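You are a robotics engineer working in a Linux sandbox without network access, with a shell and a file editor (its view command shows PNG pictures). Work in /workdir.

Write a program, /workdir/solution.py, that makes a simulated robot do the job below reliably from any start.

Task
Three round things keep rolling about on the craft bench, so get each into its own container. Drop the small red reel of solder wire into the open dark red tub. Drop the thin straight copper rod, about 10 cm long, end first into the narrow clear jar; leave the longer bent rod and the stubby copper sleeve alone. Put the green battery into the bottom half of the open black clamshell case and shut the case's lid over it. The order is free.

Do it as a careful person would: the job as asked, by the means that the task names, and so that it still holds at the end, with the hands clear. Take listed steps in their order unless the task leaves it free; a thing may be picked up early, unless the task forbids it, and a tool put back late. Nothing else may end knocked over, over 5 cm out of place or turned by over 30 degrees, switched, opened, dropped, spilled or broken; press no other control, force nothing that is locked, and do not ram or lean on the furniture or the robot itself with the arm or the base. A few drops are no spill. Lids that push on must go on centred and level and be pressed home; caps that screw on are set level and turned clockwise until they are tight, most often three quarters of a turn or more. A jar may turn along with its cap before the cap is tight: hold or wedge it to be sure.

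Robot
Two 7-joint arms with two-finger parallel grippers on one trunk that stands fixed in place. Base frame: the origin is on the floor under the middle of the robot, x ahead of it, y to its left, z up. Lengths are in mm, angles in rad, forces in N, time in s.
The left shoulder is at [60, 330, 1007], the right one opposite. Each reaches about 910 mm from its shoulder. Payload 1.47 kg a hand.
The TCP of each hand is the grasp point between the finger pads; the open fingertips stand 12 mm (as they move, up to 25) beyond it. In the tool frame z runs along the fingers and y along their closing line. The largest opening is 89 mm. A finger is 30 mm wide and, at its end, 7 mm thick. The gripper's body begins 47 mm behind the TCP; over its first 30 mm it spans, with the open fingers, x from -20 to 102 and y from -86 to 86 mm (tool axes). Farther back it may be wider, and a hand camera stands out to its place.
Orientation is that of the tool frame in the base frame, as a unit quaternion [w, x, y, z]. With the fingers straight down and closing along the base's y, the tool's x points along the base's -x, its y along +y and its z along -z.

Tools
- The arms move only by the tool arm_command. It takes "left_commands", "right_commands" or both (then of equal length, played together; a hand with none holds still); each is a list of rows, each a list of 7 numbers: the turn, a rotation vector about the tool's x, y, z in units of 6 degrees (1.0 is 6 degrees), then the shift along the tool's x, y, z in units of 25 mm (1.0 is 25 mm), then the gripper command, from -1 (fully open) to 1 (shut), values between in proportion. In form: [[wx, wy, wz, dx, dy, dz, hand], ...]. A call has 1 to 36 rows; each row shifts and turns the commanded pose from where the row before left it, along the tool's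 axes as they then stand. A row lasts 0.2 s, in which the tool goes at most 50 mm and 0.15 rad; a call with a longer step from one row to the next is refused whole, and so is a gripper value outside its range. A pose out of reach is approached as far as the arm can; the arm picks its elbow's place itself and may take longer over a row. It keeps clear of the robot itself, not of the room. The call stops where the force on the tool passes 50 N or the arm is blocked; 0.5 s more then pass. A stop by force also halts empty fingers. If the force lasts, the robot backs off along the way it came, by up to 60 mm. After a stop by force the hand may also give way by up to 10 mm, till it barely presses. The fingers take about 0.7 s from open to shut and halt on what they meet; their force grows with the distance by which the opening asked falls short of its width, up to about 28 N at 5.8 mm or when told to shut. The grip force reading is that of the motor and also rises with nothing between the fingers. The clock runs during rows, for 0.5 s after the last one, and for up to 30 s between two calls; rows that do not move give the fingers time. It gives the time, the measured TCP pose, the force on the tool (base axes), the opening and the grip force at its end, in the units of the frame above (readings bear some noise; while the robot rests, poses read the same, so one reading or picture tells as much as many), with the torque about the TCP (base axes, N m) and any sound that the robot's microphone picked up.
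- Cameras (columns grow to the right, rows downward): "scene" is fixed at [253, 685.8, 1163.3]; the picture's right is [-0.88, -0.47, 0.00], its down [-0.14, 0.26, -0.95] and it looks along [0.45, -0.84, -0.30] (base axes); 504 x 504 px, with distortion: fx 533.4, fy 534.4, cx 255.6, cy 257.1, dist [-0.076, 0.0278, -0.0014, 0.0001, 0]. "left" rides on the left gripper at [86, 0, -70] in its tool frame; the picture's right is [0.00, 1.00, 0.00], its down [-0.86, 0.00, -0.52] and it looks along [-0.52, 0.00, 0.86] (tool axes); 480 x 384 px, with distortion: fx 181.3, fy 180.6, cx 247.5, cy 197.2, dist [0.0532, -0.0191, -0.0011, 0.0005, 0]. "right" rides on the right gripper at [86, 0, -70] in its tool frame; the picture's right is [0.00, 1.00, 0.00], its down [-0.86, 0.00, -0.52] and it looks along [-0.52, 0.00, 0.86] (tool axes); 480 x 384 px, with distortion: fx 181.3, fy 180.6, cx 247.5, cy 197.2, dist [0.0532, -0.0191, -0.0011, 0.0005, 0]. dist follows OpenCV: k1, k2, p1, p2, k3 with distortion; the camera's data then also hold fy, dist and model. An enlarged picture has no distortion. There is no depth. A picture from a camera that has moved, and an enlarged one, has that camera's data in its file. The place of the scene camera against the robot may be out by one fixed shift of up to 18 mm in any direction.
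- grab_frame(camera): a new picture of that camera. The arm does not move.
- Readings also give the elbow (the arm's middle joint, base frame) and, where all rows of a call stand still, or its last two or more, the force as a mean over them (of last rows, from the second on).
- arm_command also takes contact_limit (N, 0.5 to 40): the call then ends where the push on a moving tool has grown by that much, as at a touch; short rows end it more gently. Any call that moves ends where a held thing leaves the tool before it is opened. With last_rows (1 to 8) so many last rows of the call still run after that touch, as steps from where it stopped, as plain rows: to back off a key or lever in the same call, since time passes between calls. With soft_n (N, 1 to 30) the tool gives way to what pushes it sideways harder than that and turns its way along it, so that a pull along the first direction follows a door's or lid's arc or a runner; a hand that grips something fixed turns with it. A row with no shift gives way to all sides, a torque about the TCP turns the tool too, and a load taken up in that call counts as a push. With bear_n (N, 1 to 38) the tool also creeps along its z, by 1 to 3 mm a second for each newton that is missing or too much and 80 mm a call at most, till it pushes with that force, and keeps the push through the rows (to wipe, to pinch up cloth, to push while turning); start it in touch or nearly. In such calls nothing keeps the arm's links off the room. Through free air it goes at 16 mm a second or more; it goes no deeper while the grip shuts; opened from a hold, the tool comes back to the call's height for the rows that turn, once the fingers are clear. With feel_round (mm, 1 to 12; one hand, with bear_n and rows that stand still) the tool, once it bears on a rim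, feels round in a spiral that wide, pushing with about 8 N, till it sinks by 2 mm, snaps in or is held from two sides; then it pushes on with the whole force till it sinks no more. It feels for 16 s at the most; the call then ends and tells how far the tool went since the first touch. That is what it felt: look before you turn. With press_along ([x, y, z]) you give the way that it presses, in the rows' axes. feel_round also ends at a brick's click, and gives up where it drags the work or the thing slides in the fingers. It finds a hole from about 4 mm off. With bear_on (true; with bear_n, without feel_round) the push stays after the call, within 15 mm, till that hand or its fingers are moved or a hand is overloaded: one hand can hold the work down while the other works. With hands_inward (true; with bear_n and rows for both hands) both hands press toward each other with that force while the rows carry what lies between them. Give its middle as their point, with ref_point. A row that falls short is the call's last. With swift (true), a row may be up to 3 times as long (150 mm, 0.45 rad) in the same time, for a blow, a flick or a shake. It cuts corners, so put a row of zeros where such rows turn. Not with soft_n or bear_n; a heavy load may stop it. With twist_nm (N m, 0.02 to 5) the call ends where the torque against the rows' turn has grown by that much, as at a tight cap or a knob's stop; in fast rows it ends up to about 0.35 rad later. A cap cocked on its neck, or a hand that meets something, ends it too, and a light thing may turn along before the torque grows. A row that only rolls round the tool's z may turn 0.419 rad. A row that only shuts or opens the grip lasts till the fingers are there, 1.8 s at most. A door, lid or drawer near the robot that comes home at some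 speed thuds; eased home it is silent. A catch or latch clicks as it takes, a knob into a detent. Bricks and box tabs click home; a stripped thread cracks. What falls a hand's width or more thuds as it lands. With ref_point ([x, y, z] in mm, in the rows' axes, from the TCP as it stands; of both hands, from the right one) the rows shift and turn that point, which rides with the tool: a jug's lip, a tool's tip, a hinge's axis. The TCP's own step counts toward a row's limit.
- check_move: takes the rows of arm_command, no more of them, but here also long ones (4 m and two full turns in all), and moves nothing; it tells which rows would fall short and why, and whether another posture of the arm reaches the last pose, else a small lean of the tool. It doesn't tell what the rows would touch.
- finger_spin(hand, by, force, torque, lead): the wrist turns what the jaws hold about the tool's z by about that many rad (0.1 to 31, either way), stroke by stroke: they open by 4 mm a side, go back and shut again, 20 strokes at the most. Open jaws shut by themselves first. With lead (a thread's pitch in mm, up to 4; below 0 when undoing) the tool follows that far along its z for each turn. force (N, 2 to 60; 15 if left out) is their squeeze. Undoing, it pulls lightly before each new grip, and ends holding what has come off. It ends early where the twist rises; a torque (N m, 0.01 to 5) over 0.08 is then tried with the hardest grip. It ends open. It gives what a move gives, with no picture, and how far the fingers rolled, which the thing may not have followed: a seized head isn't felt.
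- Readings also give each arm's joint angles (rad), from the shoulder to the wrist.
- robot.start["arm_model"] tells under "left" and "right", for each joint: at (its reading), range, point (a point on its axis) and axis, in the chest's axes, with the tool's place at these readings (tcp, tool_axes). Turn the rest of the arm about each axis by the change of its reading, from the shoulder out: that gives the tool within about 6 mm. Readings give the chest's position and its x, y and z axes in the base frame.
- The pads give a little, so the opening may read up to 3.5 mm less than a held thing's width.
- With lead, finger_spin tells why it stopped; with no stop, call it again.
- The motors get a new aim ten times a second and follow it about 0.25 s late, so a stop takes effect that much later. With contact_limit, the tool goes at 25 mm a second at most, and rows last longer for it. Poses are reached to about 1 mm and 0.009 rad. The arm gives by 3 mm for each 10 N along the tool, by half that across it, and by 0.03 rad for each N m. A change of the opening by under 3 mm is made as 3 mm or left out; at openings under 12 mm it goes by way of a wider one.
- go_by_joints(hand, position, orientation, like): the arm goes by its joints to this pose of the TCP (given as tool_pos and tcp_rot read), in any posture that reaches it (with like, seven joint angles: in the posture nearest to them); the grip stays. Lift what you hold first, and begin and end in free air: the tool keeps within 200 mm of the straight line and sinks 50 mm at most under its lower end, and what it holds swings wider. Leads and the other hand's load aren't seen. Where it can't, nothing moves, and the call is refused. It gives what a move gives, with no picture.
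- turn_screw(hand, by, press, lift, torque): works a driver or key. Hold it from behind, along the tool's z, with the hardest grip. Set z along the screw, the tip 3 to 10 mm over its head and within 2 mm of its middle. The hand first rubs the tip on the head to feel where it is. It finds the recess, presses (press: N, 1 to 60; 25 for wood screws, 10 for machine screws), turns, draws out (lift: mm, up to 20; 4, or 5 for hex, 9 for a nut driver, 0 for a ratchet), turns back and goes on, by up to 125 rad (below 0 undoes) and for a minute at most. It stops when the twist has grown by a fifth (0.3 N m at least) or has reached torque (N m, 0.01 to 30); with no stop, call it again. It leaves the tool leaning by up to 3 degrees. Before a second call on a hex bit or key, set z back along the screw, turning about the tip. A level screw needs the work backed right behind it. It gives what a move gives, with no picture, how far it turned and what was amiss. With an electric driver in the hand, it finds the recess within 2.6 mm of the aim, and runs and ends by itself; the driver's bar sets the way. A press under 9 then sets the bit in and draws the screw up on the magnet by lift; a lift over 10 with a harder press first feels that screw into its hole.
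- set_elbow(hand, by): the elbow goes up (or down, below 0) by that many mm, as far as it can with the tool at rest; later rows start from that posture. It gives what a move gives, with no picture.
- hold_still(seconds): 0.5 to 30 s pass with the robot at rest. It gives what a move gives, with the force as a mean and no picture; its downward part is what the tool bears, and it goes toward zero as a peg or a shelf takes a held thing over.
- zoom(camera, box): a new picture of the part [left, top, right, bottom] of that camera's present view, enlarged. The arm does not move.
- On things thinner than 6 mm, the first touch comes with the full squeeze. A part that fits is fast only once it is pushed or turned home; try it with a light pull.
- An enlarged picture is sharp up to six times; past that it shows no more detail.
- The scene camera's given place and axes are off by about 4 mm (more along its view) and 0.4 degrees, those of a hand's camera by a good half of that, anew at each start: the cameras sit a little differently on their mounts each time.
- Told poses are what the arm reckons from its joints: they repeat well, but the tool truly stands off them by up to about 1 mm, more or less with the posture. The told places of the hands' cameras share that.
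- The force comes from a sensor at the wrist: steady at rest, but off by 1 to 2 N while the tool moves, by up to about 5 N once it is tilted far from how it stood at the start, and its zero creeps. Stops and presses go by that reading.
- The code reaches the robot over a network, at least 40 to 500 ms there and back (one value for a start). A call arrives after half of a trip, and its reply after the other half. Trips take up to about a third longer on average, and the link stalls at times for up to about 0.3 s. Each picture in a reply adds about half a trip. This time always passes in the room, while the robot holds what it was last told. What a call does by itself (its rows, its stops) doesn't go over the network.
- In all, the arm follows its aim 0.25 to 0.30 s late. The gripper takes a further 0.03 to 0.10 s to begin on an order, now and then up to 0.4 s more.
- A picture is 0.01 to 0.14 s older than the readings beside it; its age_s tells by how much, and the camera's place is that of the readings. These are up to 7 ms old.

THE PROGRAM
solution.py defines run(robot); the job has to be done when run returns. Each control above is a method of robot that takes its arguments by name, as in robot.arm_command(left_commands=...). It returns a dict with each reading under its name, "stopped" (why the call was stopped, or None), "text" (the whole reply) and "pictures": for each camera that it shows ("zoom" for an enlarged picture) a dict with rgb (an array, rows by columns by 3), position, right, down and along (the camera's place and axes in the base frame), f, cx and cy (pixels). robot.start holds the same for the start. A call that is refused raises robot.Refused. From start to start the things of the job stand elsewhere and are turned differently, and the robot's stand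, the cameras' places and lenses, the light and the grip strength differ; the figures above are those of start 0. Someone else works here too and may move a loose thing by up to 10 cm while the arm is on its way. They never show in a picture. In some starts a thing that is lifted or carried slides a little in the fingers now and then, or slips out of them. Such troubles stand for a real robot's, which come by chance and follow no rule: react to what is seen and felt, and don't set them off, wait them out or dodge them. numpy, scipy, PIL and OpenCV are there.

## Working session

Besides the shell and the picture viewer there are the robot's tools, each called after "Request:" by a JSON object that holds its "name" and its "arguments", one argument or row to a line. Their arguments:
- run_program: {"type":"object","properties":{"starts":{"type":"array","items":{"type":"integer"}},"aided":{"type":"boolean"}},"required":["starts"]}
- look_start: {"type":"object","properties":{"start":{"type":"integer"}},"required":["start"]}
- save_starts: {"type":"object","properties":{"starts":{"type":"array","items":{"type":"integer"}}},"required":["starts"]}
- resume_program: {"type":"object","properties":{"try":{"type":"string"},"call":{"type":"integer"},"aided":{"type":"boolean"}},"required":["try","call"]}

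Start 0 reads:
time: 0.0
left_tool_pos: [445.4, 126.2, 1032.6]
left_tcp_rot: [0.0, -0.001, 1.0, 0.0]
left_contact_force: [0.0, 0.0, 0.0]
left_torque: [0.0, 0.0, 0.0]
left_gripper_width: 88.8
left_grip_force: 0.0
left_joint angles: [0.909, -0.157, -0.394, 2.009, -0.063, 1.279, -2.602]
left_elbow: [76.9, 341.1, 1304.1]
right_tool_pos: [345.0, -185.6, 1131.0]
right_tcp_rot: [0.0, 0.0, 1.0, 0.0]
right_contact_force: [0.0, 0.0, 0.0]
right_torque: [0.0, 0.0, 0.0]
right_gripper_width: 88.8
right_grip_force: 0.0
right_joint angles: [1.108, -0.578, -0.424, 2.035, -0.229, 1.641, -2.412]
right_elbow: [26.1, -447.1, 1279.0]
chest position: [0.0, -0.0, 1007.3]
chest axes: [[1.0, 0.0, 0.0], [0.0, 1.0, 0.0], [0.0, 0.0, 1.0]]
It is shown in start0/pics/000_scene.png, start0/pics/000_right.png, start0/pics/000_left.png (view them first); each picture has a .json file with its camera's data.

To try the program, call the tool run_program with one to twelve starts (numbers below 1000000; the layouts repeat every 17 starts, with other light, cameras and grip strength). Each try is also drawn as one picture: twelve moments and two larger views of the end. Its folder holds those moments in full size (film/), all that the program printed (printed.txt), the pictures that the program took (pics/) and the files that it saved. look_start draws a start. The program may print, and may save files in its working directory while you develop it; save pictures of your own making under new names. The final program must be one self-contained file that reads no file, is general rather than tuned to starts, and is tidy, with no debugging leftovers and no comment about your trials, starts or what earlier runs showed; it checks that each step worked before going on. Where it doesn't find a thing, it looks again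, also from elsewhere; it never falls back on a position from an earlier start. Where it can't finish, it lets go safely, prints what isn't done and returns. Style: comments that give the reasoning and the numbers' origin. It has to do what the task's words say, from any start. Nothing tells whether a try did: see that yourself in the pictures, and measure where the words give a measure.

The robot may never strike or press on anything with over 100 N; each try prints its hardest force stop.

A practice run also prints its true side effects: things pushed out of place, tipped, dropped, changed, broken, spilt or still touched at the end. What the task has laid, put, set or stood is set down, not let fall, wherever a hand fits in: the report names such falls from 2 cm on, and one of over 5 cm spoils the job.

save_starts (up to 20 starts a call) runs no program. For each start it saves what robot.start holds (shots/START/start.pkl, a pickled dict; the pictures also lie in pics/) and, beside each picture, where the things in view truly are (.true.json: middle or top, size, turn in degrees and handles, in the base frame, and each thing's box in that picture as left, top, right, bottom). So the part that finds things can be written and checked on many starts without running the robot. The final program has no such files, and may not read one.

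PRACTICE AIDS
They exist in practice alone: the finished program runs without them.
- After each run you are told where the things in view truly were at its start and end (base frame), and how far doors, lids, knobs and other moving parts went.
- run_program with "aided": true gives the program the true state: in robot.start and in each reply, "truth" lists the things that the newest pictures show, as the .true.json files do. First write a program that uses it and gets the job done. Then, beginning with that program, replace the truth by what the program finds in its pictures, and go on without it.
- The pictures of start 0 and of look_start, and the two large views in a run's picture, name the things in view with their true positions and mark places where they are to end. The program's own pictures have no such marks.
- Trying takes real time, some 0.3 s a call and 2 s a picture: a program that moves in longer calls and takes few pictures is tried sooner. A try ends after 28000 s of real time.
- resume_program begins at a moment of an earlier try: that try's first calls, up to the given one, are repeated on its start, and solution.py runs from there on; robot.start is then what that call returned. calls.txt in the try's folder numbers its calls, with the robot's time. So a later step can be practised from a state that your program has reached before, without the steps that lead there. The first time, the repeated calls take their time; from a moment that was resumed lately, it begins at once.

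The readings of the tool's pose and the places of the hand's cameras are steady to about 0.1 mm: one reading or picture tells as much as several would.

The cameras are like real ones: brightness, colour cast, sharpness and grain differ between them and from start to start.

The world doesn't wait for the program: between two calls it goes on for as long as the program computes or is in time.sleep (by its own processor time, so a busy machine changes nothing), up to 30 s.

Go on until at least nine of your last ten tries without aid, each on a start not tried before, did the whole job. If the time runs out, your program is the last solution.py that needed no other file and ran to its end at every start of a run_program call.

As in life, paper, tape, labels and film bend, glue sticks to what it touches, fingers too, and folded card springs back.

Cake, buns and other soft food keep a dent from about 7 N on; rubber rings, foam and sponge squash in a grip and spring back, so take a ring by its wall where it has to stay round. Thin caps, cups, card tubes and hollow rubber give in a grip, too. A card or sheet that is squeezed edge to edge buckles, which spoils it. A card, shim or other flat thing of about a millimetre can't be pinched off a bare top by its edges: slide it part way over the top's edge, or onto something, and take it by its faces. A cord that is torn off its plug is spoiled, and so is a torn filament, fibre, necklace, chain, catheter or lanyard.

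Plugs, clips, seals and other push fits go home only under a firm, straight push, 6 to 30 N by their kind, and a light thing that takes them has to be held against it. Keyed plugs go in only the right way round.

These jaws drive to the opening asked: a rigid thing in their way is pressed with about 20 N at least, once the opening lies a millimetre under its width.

```bash
cd /workdir; ls -laR . | head -50; cat start0/pics/*.json; nproc; python3 -V
```

```text
.:
total 16
drwxr-xr-x  4 agent agent 4096 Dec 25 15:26 .
drwxr-xr-x 22 root  root  4096 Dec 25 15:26 ..
drwxr-xr-x  2 agent agent 4096 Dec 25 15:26 pics
drwxr-xr-x  3 agent agent 4096 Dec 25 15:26 start0

./pics:
total 8
drwxr-xr-x 2 agent agent 4096 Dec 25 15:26 .
drwxr-xr-x 4 agent agent 4096 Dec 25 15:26 ..

./start0:
total 12
drwxr-xr-x 3 agent agent 4096 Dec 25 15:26 .
drwxr-xr-x 4 agent agent 4096 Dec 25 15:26 ..
drwxr-xr-x 2 agent agent 4096 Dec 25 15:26 pics

./start0/pics:
total 856
drwxr-xr-x 2 agent agent   4096 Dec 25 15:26 .
drwxr-xr-x 3 agent agent   4096 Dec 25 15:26 ..
-rw-r--r-- 1 agent agent    273 Jan  1  1970 000_left.json
-rw-r--r-- 1 agent agent 228348 Jan  1  1970 000_left.png
-rw-r--r-- 1 agent agent    270 Jan  1  1970 000_right.json
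-rw-r--r-- 1 agent agent 244811 Jan  1  1970 000_right.png
-rw-r--r-- 1 agent agent    270 Jan  1  1970 000_scene.json
-rw-r--r-- 1 agent agent 379585 Jan  1  1970 000_scene.png
{"position": [360.0, 126.2, 1103.1], "right": [-0.0018, 1.0, -0.0007], "down": [0.8562, 0.0019, 0.5167], "along": [0.5167, 0.0003, -0.8562], "f": 181.3, "cx": 247.5, "cy": 197.2, "fy": 180.6, "dist": [0.0532, -0.0191, -0.0011, 0.0005, 0], "model": "radial", "age_s": 0.095}{"position": [258.9, -185.8, 1201.8], "right": [-0.0006, 1.0, 0.0], "down": [0.8562, 0.0005, 0.5167], "along": [0.5167, 0.0003, -0.8562], "f": 181.3, "cx": 247.5, "cy": 197.2, "fy": 180.6, "dist": [0.0532, -0.0191, -0.0011, 0.0005, 0], "model": "radial", "age_s": 0.084}{"position": [253.0, 685.8, 1163.3], "right": [-0.8812, -0.4728, 0.0], "down": [-0.1419, 0.2644, -0.9539], "along": [0.451, -0.8406, -0.3], "f": 533.4, "cx": 255.6, "cy": 257.1, "fy": 534.4, "dist": [-0.076, 0.0278, -0.0014, 0.0001, 0], "model": "radial", "age_s": 0.09}2
Python 3.13.15
```

View /workdir/start0/pics/000_scene.png

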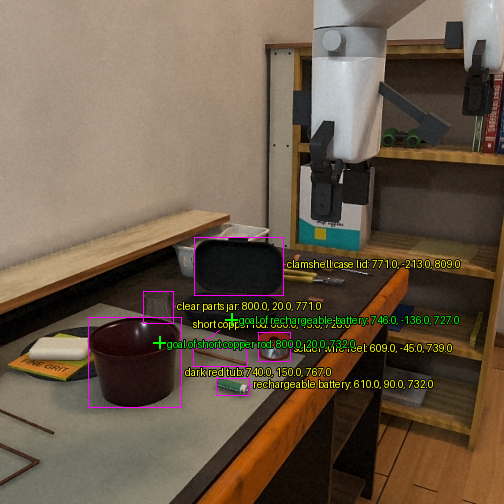

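View /workdir/start0/pics/000_right.png

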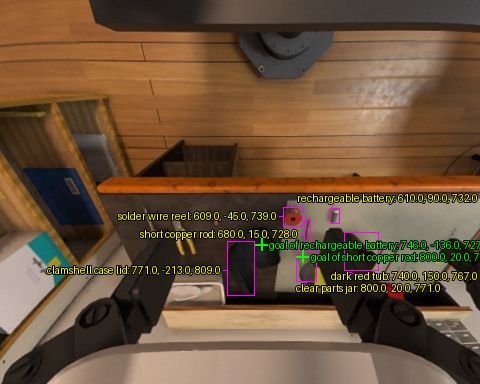

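View /workdir/start0/pics/000_left.png

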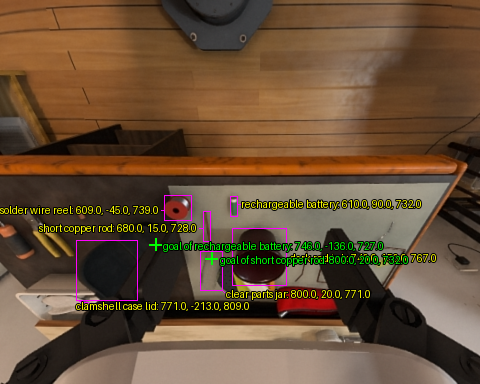

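Request:
{"name": "save_starts", "arguments": {
  "starts": [0,1,2,3,4,5,6,7,8,9,10,11,12,13,14,15,16]
}}

```text
shots/0: start.pkl, pics/000_scene.true.json, pics/000_right.true.json, pics/000_left.true.json
shots/1: start.pkl, pics/000_scene.true.json, pics/000_right.true.json, pics/000_left.true.json
shots/2: start.pkl, pics/000_scene.true.json, pics/000_right.true.json, pics/000_left.true.json
shots/3: start.pkl, pics/000_scene.true.json, pics/000_right.true.json, pics/000_left.true.json
shots/4: start.pkl, pics/000_scene.true.json, pics/000_right.true.json, pics/000_left.true.json
shots/5: start.pkl, pics/000_scene.true.json, pics/000_right.true.json, pics/000_left.true.json
shots/6: start.pkl, pics/000_scene.true.json, pics/000_right.true.json, pics/000_left.true.json
shots/7: start.pkl, pics/000_scene.true.json, pics/000_right.true.json, pics/000_left.true.json
shots/8: start.pkl, pics/000_scene.true.json, pics/000_right.true.json, pics/000_left.true.json
shots/9: start.pkl, pics/000_scene.true.json, pics/000_right.true.json, pics/000_left.true.json
shots/10: start.pkl, pics/000_scene.true.json, pics/000_right.true.json, pics/000_left.true.json
shots/11: start.pkl, pics/000_scene.true.json, pics/000_right.true.json, pics/000_left.true.json
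shots/12: start.pkl, pics/000_scene.true.json, pics/000_right.true.json, pics/000_left.true.json
shots/13: start.pkl, pics/000_scene.true.json, pics/000_right.true.json, pics/000_left.true.json
shots/14: start.pkl, pics/000_scene.true.json, pics/000_right.true.json, pics/000_left.true.json
shots/15: start.pkl, pics/000_scene.true.json, pics/000_right.true.json, pics/000_left.true.json
shots/16: start.pkl, pics/000_scene.true.json, pics/000_right.true.json, pics/000_left.true.json
```

```bash
cd /workdir; ls shots/0 shots/0/pics; cat shots/0/pics/000_scene.true.json; echo; python3 -c "
import pickle,numpy as np
s=pickle.load(open('shots/0/start.pkl','rb'))
for k,v in s.items():
    if k=='pictures':
        for c,p in v.items(): print(c,{a:(b if a!='rgb' else b.shape) for a,b in p.items()})
    else: print(k,v)
"
```

```text
shots/0:
pics
start.pkl

shots/0/pics:
000_left.json
000_left.png
000_left.true.json
000_right.json
000_right.png
000_right.true.json
000_scene.json
000_scene.png
000_scene.true.json
{"time_s": 0.0, "things": [{"name": "solder wire reel", "centre": [609.0, -45.0, 739.0], "size": [54.0, 53.0, 28.0], "yaw": -180.0, "tilt": 0, "foot_top_z": [725.0, 753.0], "box": [258, 332, 290, 361]}, {"name": "dark red tub", "centre": [740.0, 150.0, 767.0], "size": [132.0, 129.0, 85.0], "yaw": -180.0, "tilt": 0, "foot_top_z": [725.0, 810.0], "box": [88, 317, 181, 407]}, {"name": "rechargeable battery", "centre": [610.0, 90.0, 732.0], "size": [50.0, 14.0, 14.0], "yaw": -180.0, "tilt": 0, "foot_top_z": [725.0, 739.0], "box": [216, 378, 249, 395]}, {"name": "shell case", "top": [746.0, -136.0, 727.0], "size": [160.0, 84.0], "yaw": -162.0}, {"name": "short copper rod", "centre": [680.0, 15.0, 728.0], "size": [100.0, 6.0, 6.0], "yaw": -180.0, "tilt": 0, "foot_top_z": [725.0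, 731.0], "box": [193, 348, 246, 366]}, {"name": "clear parts jar", "centre": [800.0, 20.0, 771.0], "size": [50.0, 50.0, 92.0], "yaw": -180.0, "tilt": 0, "foot_top_z": [725.0, 817.0], "box": [143, 291, 173, 323]}, {"name": "clamshell case lid", "centre": [771.0, -213.0, 809.0], "handles": [[766.0, -200.0, 868.0]], "moves": "turns", "axis": [0.95, 0.3, 0.0], "pivot": [762.0, -187.0, 756.0], "now": 95.0, "shut_open": [0.0, 95.0], "box": [194, 237, 283, 295]}]}
stopped None
text time: 0.0
left_tool_pos: [445.4, 126.2, 1032.6]
left_tcp_rot: [0.0, -0.001, 1.0, 0.0]
left_contact_force: [0.0, 0.0, 0.0]
left_torque: [0.0, 0.0, 0.0]
left_gripper_width: 88.8
left_grip_force: 0.0
left_joint angles: [0.909, -0.157, -0.394, 2.009, -0.063, 1.279, -2.602]
left_elbow: [76.9, 341.1, 1304.1]
right_tool_pos: [345.0, -185.6, 1131.0]
right_tcp_rot: [0.0, 0.0, 1.0, 0.0]
right_contact_force: [0.0, 0.0, 0.0]
right_torque: [0.0, 0.0, 0.0]
right_gripper_width: 88.8
right_grip_force: 0.0
right_joint angles: [1.108, -0.578, -0.424, 2.035, -0.229, 1.641, -2.412]
right_elbow: [26.1, -447.1, 1279.0]
chest position: [0.0, -0.0, 1007.3]
chest axes: [[1.0, 0.0, 0.0], [0.0, 1.0, 0.0], [0.0, 0.0, 1.0]]
time 0.0
left_tool_pos [445.4, 126.2, 1032.6]
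left_tcp_rot [0.0, -0.001, 1.0, 0.0]
left_contact_force [0.0, 0.0, 0.0]
left_torque [0.0, 0.0, 0.0]
left_gripper_width 88.8
left_grip_force 0.0
left_joint angles [0.909, -0.157, -0.394, 2.009, -0.063, 1.279, -2.602]
left_elbow [76.9, 341.1, 1304.1]
right_tool_pos [345.0, -185.6, 1131.0]
right_tcp_rot [0.0, 0.0, 1.0, 0.0]
right_contact_force [0.0, 0.0, 0.0]
right_torque [0.0, 0.0, 0.0]
right_gripper_width 88.8
right_grip_force 0.0
right_joint angles [1.108, -0.578, -0.424, 2.035, -0.229, 1.641, -2.412]
right_elbow [26.1, -447.1, 1279.0]
chest position [0.0, -0.0, 1007.3]
chest axes [[1.0, 0.0, 0.0], [0.0, 1.0, 0.0], [0.0, 0.0, 1.0]]
scene {'position': array([ 253. ,  685.8, 1163.3]), 'right': array([-0.8812, -0.4728,  0.    ]), 'down': array([-0.1419,  0.2644, -0.9539]), 'along': array([ 0.451 , -0.8406, -0.3   ]), 'f': 533.4, 'cx': 255.6, 'cy': 257.1, 'fy': 534.4, 'dist': array([-0.076 ,  0.0278, -0.0014,  0.0001,  0.    ]), 'model': 'radial', 'age_s': 0.09, 'rgb': (504, 504, 3)}
right {'position': array([ 258.9, -185.8, 1201.8]), 'right': array([-6.e-04,  1.e+00,  0.e+00]), 'down': array([8.562e-01, 5.000e-04, 5.167e-01]), 'along': array([ 5.167e-01,  3.000e-04, -8.562e-01]), 'f': 181.3, 'cx': 247.5, 'cy': 197.2, 'fy': 180.6, 'dist': array([ 0.0532, -0.0191, -0.0011,  0.0005,  0.    ]), 'model': 'radial', 'age_s': 0.084, 'rgb': (384, 480, 3)}
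left {'position': array([ 360. ,  126.2, 1103.1]), 'right': array([-1.8e-03,  1.0e+00, -7.0e-04]), 'down': array([0.8562, 0.0019, 0.5167]), 'along': array([ 5.167e-01,  3.000e-04, -8.562e-01]), 'f': 181.3, 'cx': 247.5, 'cy': 197.2, 'fy': 180.6, 'dist': array([ 0.0532, -0.0191, -0.0011,  0.0005,  0.    ]), 'model': 'radial', 'age_s': 0.095, 'rgb': (384, 480, 3)}
arm_model {'left': {'at': [0.91019, -0.1576, -0.39375, 2.00887, -0.06231, 1.2788, -2.60176], 'range': [[-3.05433, 3.05433], [-2.02458, 2.05949], [-3.05433, 3.05433], [-0.05236, 3.15905], [-3.05433, 3.05433], [-1.65806, 3.10669], [-3.05433, 3.05433]], 'point': [[60.0, 330.0, 0.0], [60.0, 330.0, 0.0], [31.8, 366.3, 289.4], [77.1, 340.8, 297.0], [380.2, 165.2, 272.5], [380.2, 165.2, 272.5], [445.4, 126.2, 175.5]], 'axis': [[0.0, 0.0, -1.0], [0.7896, 0.6136, 0.0], [0.0963, -0.1239, -0.9876], [0.4967, 0.8658, -0.0602], [-0.8219, 0.4916, 0.2878], [0.5131, 0.8583, -0.0006], [0.0003, 0.0005, 1.0]], 'slides': [False, False, False, False, False, False, False], 'tcp': [445.3, 126.1, 25.7], 'tool_axes': [[-1.0, -0.001, 0.0003], [-0.001, 1.0, -0.0005], [-0.0003, -0.0005, -1.0]]}, 'right': {'at': [1.10776, -0.57805, -0.42481, 2.03558, -0.22811, 1.64078, -2.41239], 'range': [[-3.05433, 3.05433], [-2.02458, 2.05949], [-3.05433, 3.05433], [-0.05236, 3.15905], [-3.05433, 3.05433], [-1.65806, 3.10669], [-3.05433, 3.05433]], 'point': [[60.0, -330.0, 0.0], [60.0, -330.0, 0.0], [-11.5, -473.3, 245.4], [25.8, -447.1, 271.5], [288.2, -235.9, 370.7], [288.2, -235.9, 370.7], [344.9, -185.3, 273.7]], 'axis': [[0.0, 0.0, 1.0], [-0.8947, 0.4466, 0.0], [-0.244, -0.4889, 0.8375], [-0.661, 0.7158, 0.2253], [0.7437, 0.6648, 0.0697], [-0.6665, 0.7456, -0.0003], [0.0, -0.0004, -1.0]], 'slides': [False, False, False, False, False, False, False], 'tcp':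 [344.9, -185.4, 123.9], 'tool_axes': [[-1.0, -0.0002, 0.0], [-0.0002, 1.0, -0.0004], [0.0, -0.0004, -1.0]]}}
```

```bash
cd /workdir; python3 -c "
import pickle,numpy as np,json
from PIL import Image
for cam in ['scene','left','right']:
  for part,rng in enumerate([range(0,9),range(9,17)]):
    ims=[Image.open(f'shots/{i}/pics/000_{cam}.png') for i in rng]
    w,h=ims[0].size
    M=Image.new('RGB',(w*3,h*3))
    for k,im in enumerate(ims): M.paste(im,((k%3)*w,(k//3)*h))
    M.save(f'pics/all_{cam}_{part}.png')
for i in range(17):
    s=pickle.load(open(f'shots/{i}/start.pkl','rb'))
    print(i,s['left_tool_pos'],s['right_tool_pos'],s['chest position'] if 'chest position' in s else '', s['pictures']['scene']['position'],s['pictures']['scene']['along'])
    seen={}
    for cam in ['scene','left','right']:
        t=json.load(open(f'shots/{i}/pics/000_{cam}.true.json'))
        print(type(t)) if i==0 else None
        for o in (t if isinstance(t,list) else t.get('things',[])):
            seen[o.get('name')]={k:v for k,v in o.items() if k not in('box','name')}
    for k,v in seen.items(): print('   ',k,v)
"
```

```text
0 [445.4, 126.2, 1032.6] [345.0, -185.6, 1131.0] [0.0, -0.0, 1007.3] [ 253.   685.8 1163.3] [ 0.451  -0.8406 -0.3   ]
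<class 'dict'>
<class 'dict'>
<class 'dict'>
    solder wire reel {'centre': [609.0, -45.0, 739.0], 'size': [54.0, 53.0, 28.0], 'yaw': -180.0, 'tilt': 0, 'foot_top_z': [725.0, 753.0]}
    dark red tub {'centre': [740.0, 150.0, 767.0], 'size': [132.0, 129.0, 85.0], 'yaw': -180.0, 'tilt': 0, 'foot_top_z': [725.0, 810.0]}
    rechargeable battery {'centre': [610.0, 90.0, 732.0], 'size': [50.0, 14.0, 14.0], 'yaw': -180.0, 'tilt': 0, 'foot_top_z': [725.0, 739.0]}
    shell case {'top': [746.0, -136.0, 727.0], 'size': [160.0, 84.0], 'yaw': -162.0}
    short copper rod {'centre': [680.0, 15.0, 728.0], 'size': [100.0, 6.0, 6.0], 'yaw': -180.0, 'tilt': 0, 'foot_top_z': [725.0, 731.0]}
    clear parts jar {'centre': [800.0, 20.0, 771.0], 'size': [50.0, 50.0, 92.0], 'yaw': -180.0, 'tilt': 0, 'foot_top_z': [725.0, 817.0]}
    clamshell case lid {'centre': [771.0, -213.0, 809.0], 'handles': [[766.0, -200.0, 868.0]], 'moves': 'turns', 'axis': [0.95, 0.3, 0.0], 'pivot': [762.0, -187.0, 756.0], 'now': 95.0, 'shut_open': [0.0, 95.0]}
1 [451.2, 101.7, 1049.8] [399.7, -233.0, 1107.5] [0.0, -0.2, 1007.0] [ 425.7  676.8 1053.8] [ 0.2505 -0.9484 -0.1946]
    solder wire reel {'centre': [609.0, -95.0, 739.0], 'size': [54.0, 53.0, 28.0], 'yaw': 180.0, 'tilt': 0, 'foot_top_z': [725.0, 753.0]}
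    dark red tub {'centre': [740.0, 100.0, 767.0], 'size': [132.0, 129.0, 85.0], 'yaw': 180.0, 'tilt': 0, 'foot_top_z': [725.0, 810.0]}
    rechargeable battery {'centre': [610.0, 40.0, 732.0], 'size': [50.0, 14.0, 14.0], 'yaw': 180.0, 'tilt': 0, 'foot_top_z': [725.0, 739.0]}
    shell case {'top': [746.0, -186.0, 727.0], 'size': [160.0, 84.0], 'yaw': -162.0}
    short copper rod {'centre': [680.0, -35.0, 728.0], 'size': [100.0, 6.0, 6.0], 'yaw': 180.0, 'tilt': 0, 'foot_top_z': [725.0, 731.0]}
    clear parts jar {'centre': [800.0, -30.0, 771.0], 'size': [50.0, 50.0, 92.0], 'yaw': 180.0, 'tilt': 0, 'foot_top_z': [725.0, 817.0]}
    clamshell case lid {'centre': [770.0, -264.0, 809.0], 'handles': [[766.0, -250.0, 868.0]], 'moves': 'turns', 'axis': [0.95, 0.3, 0.0], 'pivot': [762.0, -237.0, 756.0], 'now': 95.0, 'shut_open': [0.0, 95.0]}
2 [421.9, 189.3, 1033.2] [424.2, -184.4, 1053.8] [-0.1, 0.2, 1007.1] [ 470.6 -691.9 1204.2] [ 0.1761  0.8819 -0.4372]
    solder wire reel {'centre': [609.0, -45.0, 739.0], 'size': [54.0, 53.0, 28.0], 'yaw': 180.0, 'tilt': 0, 'foot_top_z': [725.0, 753.0]}
    dark red tub {'centre': [740.0, 150.0, 767.0], 'size': [132.0, 129.0, 85.0], 'yaw': 180.0, 'tilt': 0, 'foot_top_z': [725.0, 810.0]}
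    rechargeable battery {'centre': [610.0, 90.0, 732.0], 'size': [50.0, 14.0, 14.0], 'yaw': 180.0, 'tilt': 0, 'foot_top_z': [725.0, 739.0]}
    shell case {'top': [746.0, -136.0, 727.0], 'size': [160.0, 84.0], 'yaw': -162.0}
    short copper rod {'centre': [680.0, 15.0, 728.0], 'size': [100.0, 6.0, 6.0], 'yaw': 180.0, 'tilt': 0, 'foot_top_z': [725.0, 731.0]}
    clear parts jar {'centre': [800.0, 20.0, 771.0], 'size': [50.0, 50.0, 92.0], 'yaw': 180.0, 'tilt': 0, 'foot_top_z': [725.0, 817.0]}
    clamshell case lid {'centre': [770.0, -214.0, 809.0], 'handles': [[766.0, -200.0, 868.0]], 'moves': 'turns', 'axis': [0.95, 0.3, 0.0], 'pivot': [762.0, -187.0, 756.0], 'now': 95.0, 'shut_open': [0.0, 95.0]}
    copper sleeve {'centre': [630.0, -290.0, 729.0], 'size': [32.0, 12.0, 12.0], 'yaw': 180.0, 'tilt': 0, 'foot_top_z': [723.0, 735.0]}
3 [366.4, 138.1, 1083.1] [425.5, -181.5, 1064.6] [0.1, -0.2, 1006.9] [ 312.   655.6 1175.1] [ 0.3997 -0.8549 -0.3309]
    solder wire reel {'centre': [609.0, -45.0, 739.0], 'size': [54.0, 53.0, 28.0], 'yaw': 180.0, 'tilt': 0, 'foot_top_z': [725.0, 753.0]}
    dark red tub {'centre': [740.0, 150.0, 767.0], 'size': [132.0, 129.0, 85.0], 'yaw': 180.0, 'tilt': 0, 'foot_top_z': [725.0, 810.0]}
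    rechargeable battery {'centre': [610.0, 90.0, 732.0], 'size': [50.0, 14.0, 14.0], 'yaw': 180.0, 'tilt': 0, 'foot_top_z': [725.0, 739.0]}
    shell case {'top': [746.0, -136.0, 727.0], 'size': [160.0, 84.0], 'yaw': -162.0}
    short copper rod {'centre': [680.0, 15.0, 728.0], 'size': [100.0, 6.0, 6.0], 'yaw': 180.0, 'tilt': 0, 'foot_top_z': [725.0, 731.0]}
    clear parts jar {'centre': [800.0, 20.0, 771.0], 'size': [50.0, 50.0, 92.0], 'yaw': 180.0, 'tilt': 0, 'foot_top_z': [725.0, 817.0]}
    clamshell case lid {'centre': [770.0, -214.0, 809.0], 'handles': [[766.0, -200.0, 868.0]], 'moves': 'turns', 'axis': [0.95, 0.3, 0.0], 'pivot': [762.0, -187.0, 756.0], 'now': 95.0, 'shut_open': [0.0, 95.0]}
    copper sleeve {'centre': [630.0, -290.0, 729.0], 'size': [32.0, 12.0, 12.0], 'yaw': 180.0, 'tilt': 0, 'foot_top_z': [723.0, 735.0]}
4 [435.5, 157.1, 1039.5] [421.8, -190.3, 1069.2] [-0.1, 0.3, 1007.1] [ 700.   724.2 1121.8] [-0.1583 -0.9462 -0.2821]
    solder wire reel {'centre': [609.0, -45.0, 739.0], 'size': [54.0, 53.0, 28.0], 'yaw': 180.0, 'tilt': 0, 'foot_top_z': [725.0, 753.0]}
    dark red tub {'centre': [740.0, 150.0, 767.0], 'size': [132.0, 129.0, 85.0], 'yaw': 180.0, 'tilt': 0, 'foot_top_z': [725.0, 810.0]}
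    rechargeable battery {'centre': [610.0, 90.0, 732.0], 'size': [50.0, 14.0, 14.0], 'yaw': 180.0, 'tilt': 0, 'foot_top_z': [725.0, 739.0]}
    shell case {'top': [746.0, -136.0, 727.0], 'size': [160.0, 84.0], 'yaw': -162.0}
    short copper rod {'centre': [680.0, 15.0, 728.0], 'size': [100.0, 6.0, 6.0], 'yaw': 180.0, 'tilt': 0, 'foot_top_z': [725.0, 731.0]}
    clear parts jar {'centre': [800.0, 20.0, 771.0], 'size': [50.0, 50.0, 92.0], 'yaw': 180.0, 'tilt': 0, 'foot_top_z': [725.0, 817.0]}
    clamshell case lid {'centre': [770.0, -214.0, 809.0], 'handles': [[766.0, -200.0, 868.0]], 'moves': 'turns', 'axis': [0.95, 0.3, 0.0], 'pivot': [762.0, -187.0, 756.0], 'now': 95.0, 'shut_open': [0.0, 95.0]}
    copper sleeve {'centre': [630.0, -290.0, 729.0], 'size': [32.0, 12.0, 12.0], 'yaw': 180.0, 'tilt': 0, 'foot_top_z': [723.0, 735.0]}
5 [443.1, 133.7, 1040.4] [355.4, -164.3, 1131.2] [-0.1, -0.1, 1007.2] [ 599.2 -724.1 1231.4] [-0.05    0.8889 -0.4554]
    solder wire reel {'centre': [609.0, -45.0, 739.0], 'size': [54.0, 53.0, 28.0], 'yaw': 180.0, 'tilt': 0, 'foot_top_z': [725.0, 753.0]}
    dark red tub {'centre': [740.0, 150.0, 767.0], 'size': [132.0, 129.0, 85.0], 'yaw': 180.0, 'tilt': 0, 'foot_top_z': [725.0, 810.0]}
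    rechargeable battery {'centre': [610.0, 90.0, 732.0], 'size': [50.0, 14.0, 14.0], 'yaw': 180.0, 'tilt': 0, 'foot_top_z': [725.0, 739.0]}
    shell case {'top': [746.0, -136.0, 727.0], 'size': [160.0, 84.0], 'yaw': -162.0}
    short copper rod {'centre': [680.0, 15.0, 728.0], 'size': [100.0, 6.0, 6.0], 'yaw': 180.0, 'tilt': 0, 'foot_top_z': [725.0, 731.0]}
    clear parts jar {'centre': [800.0, 20.0, 771.0], 'size': [50.0, 50.0, 92.0], 'yaw': 180.0, 'tilt': 0, 'foot_top_z': [725.0, 817.0]}
    clamshell case lid {'centre': [770.0, -214.0, 809.0], 'handles': [[766.0, -200.0, 868.0]], 'moves': 'turns', 'axis': [0.95, 0.3, 0.0], 'pivot': [762.0, -187.0, 756.0], 'now': 95.0, 'shut_open': [0.0, 95.0]}
6 [436.2, 155.1, 1033.8] [336.6, -199.9, 1128.4] [-0.1, 0.1, 1006.9] [ 228.1  667.  1212.5] [ 0.4749 -0.8085 -0.3476]
    solder wire reel {'centre': [609.0, -45.0, 739.0], 'size': [54.0, 53.0, 28.0], 'yaw': 180.0, 'tilt': 0, 'foot_top_z': [725.0, 753.0]}
    dark red tub {'centre': [740.0, 150.0, 767.0], 'size': [132.0, 129.0, 85.0], 'yaw': 180.0, 'tilt': 0, 'foot_top_z': [725.0, 810.0]}
    rechargeable battery {'centre': [610.0, 90.0, 732.0], 'size': [50.0, 14.0, 14.0], 'yaw': 180.0, 'tilt': 0, 'foot_top_z': [725.0, 739.0]}
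    shell case {'top': [746.0, -136.0, 727.0], 'size': [160.0, 84.0], 'yaw': -162.0}
    short copper rod {'centre': [680.0, 15.0, 728.0], 'size': [100.0, 6.0, 6.0], 'yaw': 180.0, 'tilt': 0, 'foot_top_z': [725.0, 731.0]}
    clear parts jar {'centre': [800.0, 20.0, 771.0], 'size': [50.0, 50.0, 92.0], 'yaw': 180.0, 'tilt': 0, 'foot_top_z': [725.0, 817.0]}
    clamshell case lid {'centre': [770.0, -214.0, 809.0], 'handles': [[766.0, -200.0, 868.0]], 'moves': 'turns', 'axis': [0.95, 0.3, 0.0], 'pivot': [762.0, -187.0, 756.0], 'now': 95.0, 'shut_open': [0.0, 95.0]}
7 [380.6, 91.6, 1083.2] [421.1, -191.6, 1038.6] [-0.2, -0.0, 1007.0] [ 701.  -737.2 1223.3] [-0.1469  0.8766 -0.4582]
    solder wire reel {'centre': [609.0, -95.0, 739.0], 'size': [54.0, 53.0, 28.0], 'yaw': 180.0, 'tilt': 0, 'foot_top_z': [725.0, 753.0]}
    dark red tub {'centre': [740.0, 100.0, 767.0], 'size': [132.0, 129.0, 85.0], 'yaw': 180.0, 'tilt': 0, 'foot_top_z': [725.0, 810.0]}
    rechargeable battery {'centre': [610.0, 40.0, 732.0], 'size': [50.0, 14.0, 14.0], 'yaw': 180.0, 'tilt': 0, 'foot_top_z': [725.0, 739.0]}
    shell case {'top': [746.0, -186.0, 727.0], 'size': [160.0, 84.0], 'yaw': -162.0}
    short copper rod {'centre': [680.0, -35.0, 728.0], 'size': [100.0, 6.0, 6.0], 'yaw': 180.0, 'tilt': 0, 'foot_top_z': [725.0, 731.0]}
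    clear parts jar {'centre': [800.0, -30.0, 771.0], 'size': [50.0, 50.0, 92.0], 'yaw': 180.0, 'tilt': 0, 'foot_top_z': [725.0, 817.0]}
    clamshell case lid {'centre': [770.0, -264.0, 809.0], 'handles': [[766.0, -250.0, 868.0]], 'moves': 'turns', 'axis': [0.95, 0.3, 0.0], 'pivot': [762.0, -237.0, 756.0], 'now': 95.0, 'shut_open': [0.0, 95.0]}
    copper sleeve {'centre': [630.0, -340.0, 729.0], 'size': [32.0, 12.0, 12.0], 'yaw': 180.0, 'tilt': 0, 'foot_top_z': [723.0, 735.0]}
    black clamshell case {'centre': [746.0, -186.0, 739.0], 'size': [184.0, 108.0, 33.0], 'yaw': -162.0, 'tilt': 0, 'foot_top_z': [723.0, 756.0]}
8 [365.1, 141.7, 1110.3] [398.1, -236.5, 1104.1] [0.1, 0.1, 1006.8] [ 150.   567.4 1200.2] [ 0.5992 -0.7206 -0.349 ]
    solder wire reel {'centre': [609.0, -45.0, 739.0], 'size': [54.0, 53.0, 28.0], 'yaw': 180.0, 'tilt': 0, 'foot_top_z': [725.0, 753.0]}
    dark red tub {'centre': [740.0, 150.0, 767.0], 'size': [132.0, 129.0, 85.0], 'yaw': 180.0, 'tilt': 0, 'foot_top_z': [725.0, 810.0]}
    rechargeable battery {'centre': [610.0, 90.0, 732.0], 'size': [50.0, 14.0, 14.0], 'yaw': 180.0, 'tilt': 0, 'foot_top_z': [725.0, 739.0]}
    shell case {'top': [746.0, -136.0, 727.0], 'size': [160.0, 84.0], 'yaw': -162.0}
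    short copper rod {'centre': [680.0, 15.0, 728.0], 'size': [100.0, 6.0, 6.0], 'yaw': 180.0, 'tilt': 0, 'foot_top_z': [725.0, 731.0]}
    clear parts jar {'centre': [800.0, 20.0, 771.0], 'size': [50.0, 50.0, 92.0], 'yaw': 180.0, 'tilt': 0, 'foot_top_z': [725.0, 817.0]}
    clamshell case lid {'centre': [770.0, -214.0, 809.0], 'handles': [[766.0, -200.0, 868.0]], 'moves': 'turns', 'axis': [0.95, 0.3, 0.0], 'pivot': [762.0, -187.0, 756.0], 'now': 95.0, 'shut_open': [0.0, 95.0]}
    copper sleeve {'centre': [630.0, -290.0, 729.0], 'size': [32.0, 12.0, 12.0], 'yaw': 180.0, 'tilt': 0, 'foot_top_z': [723.0, 735.0]}
9 [442.6, 136.2, 1038.9] [358.2, -158.0, 1126.5] [0.1, -0.1, 1007.2] [ 551.7 -791.2 1153.9] [ 0.1286  0.9273 -0.3517]
    solder wire reel {'centre': [659.0, -95.0, 739.0], 'size': [54.0, 53.0, 28.0], 'yaw': -180.0, 'tilt': 0, 'foot_top_z': [725.0, 753.0]}
    dark red tub {'centre': [790.0, 100.0, 767.0], 'size': [132.0, 129.0, 85.0], 'yaw': -180.0, 'tilt': 0, 'foot_top_z': [725.0, 810.0]}
    rechargeable battery {'centre': [660.0, 40.0, 732.0], 'size': [50.0, 14.0, 14.0], 'yaw': -180.0, 'tilt': 0, 'foot_top_z': [725.0, 739.0]}
    shell case {'top': [796.0, -186.0, 727.0], 'size': [160.0, 84.0], 'yaw': -162.0}
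    short copper rod {'centre': [730.0, -35.0, 728.0], 'size': [100.0, 6.0, 6.0], 'yaw': -180.0, 'tilt': 0, 'foot_top_z': [725.0, 731.0]}
    clear parts jar {'centre': [850.0, -30.0, 771.0], 'size': [50.0, 50.0, 92.0], 'yaw': -180.0, 'tilt': 0, 'foot_top_z': [725.0, 817.0]}
    clamshell case lid {'centre': [821.0, -263.0, 809.0], 'handles': [[816.0, -250.0, 868.0]], 'moves': 'turns', 'axis': [0.95, 0.3, 0.0], 'pivot': [812.0, -237.0, 756.0], 'now': 95.0, 'shut_open': [0.0, 95.0]}
10 [446.2, 123.0, 1030.6] [407.8, -219.4, 1053.9] [0.0, -0.1, 1007.1] [ 547.5  702.3 1191.1] [ 0.0659 -0.9321 -0.3563]
    solder wire reel {'centre': [609.0, -45.0, 739.0], 'size': [54.0, 53.0, 28.0], 'yaw': 180.0, 'tilt': 0, 'foot_top_z': [725.0, 753.0]}
    dark red tub {'centre': [740.0, 150.0, 767.0], 'size': [132.0, 129.0, 85.0], 'yaw': 180.0, 'tilt': 0, 'foot_top_z': [725.0, 810.0]}
    rechargeable battery {'centre': [610.0, 90.0, 732.0], 'size': [50.0, 14.0, 14.0], 'yaw': 180.0, 'tilt': 0, 'foot_top_z': [725.0, 739.0]}
    shell case {'top': [746.0, -136.0, 727.0], 'size': [160.0, 84.0], 'yaw': -162.0}
    short copper rod {'centre': [680.0, 15.0, 728.0], 'size': [100.0, 6.0, 6.0], 'yaw': 180.0, 'tilt': 0, 'foot_top_z': [725.0, 731.0]}
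    clear parts jar {'centre': [800.0, 20.0, 771.0], 'size': [50.0, 50.0, 92.0], 'yaw': 180.0, 'tilt': 0, 'foot_top_z': [725.0, 817.0]}
    clamshell case lid {'centre': [770.0, -214.0, 809.0], 'handles': [[766.0, -200.0, 868.0]], 'moves': 'turns', 'axis': [0.95, 0.3, 0.0], 'pivot': [762.0, -187.0, 756.0], 'now': 95.0, 'shut_open': [0.0, 95.0]}
    copper sleeve {'centre': [630.0, -290.0, 729.0], 'size': [32.0, 12.0, 12.0], 'yaw': 180.0, 'tilt': 0, 'foot_top_z': [723.0, 735.0]}
11 [441.1, 142.7, 1054.0] [353.3, -168.5, 1107.1] [-0.1, -0.1, 1006.9] [ 551.6  714.8 1228.7] [ 0.0559 -0.9194 -0.3893]
    solder wire reel {'centre': [609.0, -45.0, 739.0], 'size': [54.0, 53.0, 28.0], 'yaw': -180.0, 'tilt': 0, 'foot_top_z': [725.0, 753.0]}
    dark red tub {'centre': [740.0, 150.0, 767.0], 'size': [132.0, 129.0, 85.0], 'yaw': -180.0, 'tilt': 0, 'foot_top_z': [725.0, 810.0]}
    rechargeable battery {'centre': [610.0, 90.0, 732.0], 'size': [50.0, 14.0, 14.0], 'yaw': -180.0, 'tilt': 0, 'foot_top_z': [725.0, 739.0]}
    shell case {'top': [746.0, -136.0, 727.0], 'size': [160.0, 84.0], 'yaw': -162.0}
    short copper rod {'centre': [680.0, 15.0, 728.0], 'size': [100.0, 6.0, 6.0], 'yaw': -180.0, 'tilt': 0, 'foot_top_z': [725.0, 731.0]}
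    clear parts jar {'centre': [800.0, 20.0, 771.0], 'size': [50.0, 50.0, 92.0], 'yaw': -180.0, 'tilt': 0, 'foot_top_z': [725.0, 817.0]}
    clamshell case lid {'centre': [771.0, -213.0, 809.0], 'handles': [[766.0, -200.0, 868.0]], 'moves': 'turns', 'axis': [0.95, 0.3, 0.0], 'pivot': [762.0, -187.0, 756.0], 'now': 95.0, 'shut_open': [0.0, 95.0]}
12 [454.7, 230.6, 1085.8] [412.8, -208.0, 1088.8] [0.1, -0.2, 1007.3] [ 157.3  981.6 1320.6] [ 0.4157 -0.8396 -0.3496]
    solder wire reel {'centre': [609.0, 5.0, 739.0], 'size': [54.0, 53.0, 28.0], 'yaw': 180.0, 'tilt': 0, 'foot_top_z': [725.0, 753.0]}
    dark red tub {'centre': [740.0, 200.0, 767.0], 'size': [132.0, 129.0, 85.0], 'yaw': 180.0, 'tilt': 0, 'foot_top_z': [725.0, 810.0]}
    rechargeable battery {'centre': [610.0, 140.0, 732.0], 'size': [50.0, 14.0, 14.0], 'yaw': 180.0, 'tilt': 0, 'foot_top_z': [725.0, 739.0]}
    shell case {'top': [746.0, -86.0, 727.0], 'size': [160.0, 84.0], 'yaw': -162.0}
    short copper rod {'centre': [680.0, 65.0, 728.0], 'size': [100.0, 6.0, 6.0], 'yaw': 180.0, 'tilt': 0, 'foot_top_z': [725.0, 731.0]}
    clear parts jar {'centre': [800.0, 70.0, 771.0], 'size': [50.0, 50.0, 92.0], 'yaw': 180.0, 'tilt': 0, 'foot_top_z': [725.0, 817.0]}
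    clamshell case lid {'centre': [771.0, -164.0, 809.0], 'handles': [[766.0, -150.0, 868.0]], 'moves': 'turns', 'axis': [0.95, 0.3, 0.0], 'pivot': [762.0, -137.0, 756.0], 'now': 95.0, 'shut_open': [0.0, 95.0]}
    copper sleeve {'centre': [630.0, -240.0, 729.0], 'size': [32.0, 12.0, 12.0], 'yaw': 180.0, 'tilt': 0, 'foot_top_z': [723.0, 735.0]}
13 [342.1, 190.3, 1111.0] [383.0, -83.4, 1121.1] [-0.0, -0.2, 1007.0] [ 453.3  834.5 1068.2] [ 0.2132 -0.9546 -0.208 ]
    solder wire reel {'centre': [609.0, 55.0, 739.0], 'size': [54.0, 53.0, 28.0], 'yaw': 180.0, 'tilt': 0, 'foot_top_z': [725.0, 753.0]}
    dark red tub {'centre': [740.0, 250.0, 767.0], 'size': [132.0, 129.0, 85.0], 'yaw': 180.0, 'tilt': 0, 'foot_top_z': [725.0, 810.0]}
    rechargeable battery {'centre': [610.0, 190.0, 732.0], 'size': [50.0, 14.0, 14.0], 'yaw': 180.0, 'tilt': 0, 'foot_top_z': [725.0, 739.0]}
    shell case {'top': [746.0, -36.0, 727.0], 'size': [160.0, 84.0], 'yaw': -162.0}
    short copper rod {'centre': [680.0, 115.0, 728.0], 'size': [100.0, 6.0, 6.0], 'yaw': 180.0, 'tilt': 0, 'foot_top_z': [725.0, 731.0]}
    clear parts jar {'centre': [800.0, 120.0, 771.0], 'size': [50.0, 50.0, 92.0], 'yaw': 180.0, 'tilt': 0, 'foot_top_z': [725.0, 817.0]}
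    clamshell case lid {'centre': [771.0, -114.0, 809.0], 'handles': [[766.0, -100.0, 868.0]], 'moves': 'turns', 'axis': [0.95, 0.3, 0.0], 'pivot': [762.0, -87.0, 756.0], 'now': 95.0, 'shut_open': [0.0, 95.0]}
14 [343.0, 189.9, 1130.2] [365.0, -141.1, 1128.7] [0.1, 0.0, 1007.0] [ 728.3  830.8 1080.8] [-0.176  -0.9644 -0.1975]
    solder wire reel {'centre': [659.0, 5.0, 739.0], 'size': [54.0, 53.0, 28.0], 'yaw': -180.0, 'tilt': 0, 'foot_top_z': [725.0, 753.0]}
    dark red tub {'centre': [790.0, 200.0, 767.0], 'size': [132.0, 129.0, 85.0], 'yaw': -180.0, 'tilt': 0, 'foot_top_z': [725.0, 810.0]}
    rechargeable battery {'centre': [660.0, 140.0, 732.0], 'size': [50.0, 14.0, 14.0], 'yaw': -180.0, 'tilt': 0, 'foot_top_z': [725.0, 739.0]}
    shell case {'top': [796.0, -86.0, 727.0], 'size': [160.0, 84.0], 'yaw': -162.0}
    short copper rod {'centre': [730.0, 65.0, 728.0], 'size': [100.0, 6.0, 6.0], 'yaw': -180.0, 'tilt': 0, 'foot_top_z': [725.0, 731.0]}
    clear parts jar {'centre': [850.0, 70.0, 771.0], 'size': [50.0, 50.0, 92.0], 'yaw': -180.0, 'tilt': 0, 'foot_top_z': [725.0, 817.0]}
    clamshell case lid {'centre': [821.0, -163.0, 809.0], 'handles': [[816.0, -150.0, 868.0]], 'moves': 'turns', 'axis': [0.95, 0.3, 0.0], 'pivot': [812.0, -137.0, 756.0], 'now': 95.0, 'shut_open': [0.0, 95.0]}
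15 [360.2, 154.1, 1101.6] [346.6, -182.5, 1109.3] [0.0, -0.0, 1007.2] [ 275.7  691.7 1160. ] [ 0.4757 -0.8302 -0.2906]
    solder wire reel {'centre': [659.0, -45.0, 739.0], 'size': [54.0, 53.0, 28.0], 'yaw': -180.0, 'tilt': 0, 'foot_top_z': [725.0, 753.0]}
    dark red tub {'centre': [790.0, 150.0, 767.0], 'size': [132.0, 129.0, 85.0], 'yaw': -180.0, 'tilt': 0, 'foot_top_z': [725.0, 810.0]}
    rechargeable battery {'centre': [660.0, 90.0, 732.0], 'size': [50.0, 14.0, 14.0], 'yaw': -180.0, 'tilt': 0, 'foot_top_z': [725.0, 739.0]}
    shell case {'top': [796.0, -136.0, 727.0], 'size': [160.0, 84.0], 'yaw': -162.0}
    short copper rod {'centre': [730.0, 15.0, 728.0], 'size': [100.0, 6.0, 6.0], 'yaw': -180.0, 'tilt': 0, 'foot_top_z': [725.0, 731.0]}
    clear parts jar {'centre': [850.0, 20.0, 771.0], 'size': [50.0, 50.0, 92.0], 'yaw': -180.0, 'tilt': 0, 'foot_top_z': [725.0, 817.0]}
    clamshell case lid {'centre': [821.0, -213.0, 809.0], 'handles': [[816.0, -200.0, 868.0]], 'moves': 'turns', 'axis': [0.95, 0.3, 0.0], 'pivot': [812.0, -187.0, 756.0], 'now': 95.0, 'shut_open': [0.0, 95.0]}
16 [409.0, 216.2, 1046.0] [439.1, -146.3, 1067.7] [0.1, -0.1, 1007.0] [ 184.1  675.3 1106.2] [ 0.6225 -0.7421 -0.2485]
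    solder wire reel {'centre': [659.0, 55.0, 739.0], 'size': [54.0, 53.0, 28.0], 'yaw': 180.0, 'tilt': 0, 'foot_top_z': [725.0, 753.0]}
    dark red tub {'centre': [790.0, 250.0, 767.0], 'size': [132.0, 129.0, 85.0], 'yaw': 180.0, 'tilt': 0, 'foot_top_z': [725.0, 810.0]}
    rechargeable battery {'centre': [660.0, 190.0, 732.0], 'size': [50.0, 14.0, 14.0], 'yaw': 180.0, 'tilt': 0, 'foot_top_z': [725.0, 739.0]}
    shell case {'top': [796.0, -36.0, 727.0], 'size': [160.0, 84.0], 'yaw': -162.0}
    short copper rod {'centre': [730.0, 115.0, 728.0], 'size': [100.0, 6.0, 6.0], 'yaw': 180.0, 'tilt': 0, 'foot_top_z': [725.0, 731.0]}
    clear parts jar {'centre': [850.0, 120.0, 771.0], 'size': [50.0, 50.0, 92.0], 'yaw': 180.0, 'tilt': 0, 'foot_top_z': [725.0, 817.0]}
    clamshell case lid {'centre': [821.0, -114.0, 809.0], 'handles': [[816.0, -100.0, 868.0]], 'moves': 'turns', 'axis': [0.95, 0.3, 0.0], 'pivot': [812.0, -87.0, 756.0], 'now': 95.0, 'shut_open': [0.0, 95.0]}
    copper sleeve {'centre': [680.0, -190.0, 729.0], 'size': [32.0, 12.0, 12.0], 'yaw': 180.0, 'tilt': 0, 'foot_top_z': [723.0, 735.0]}
```

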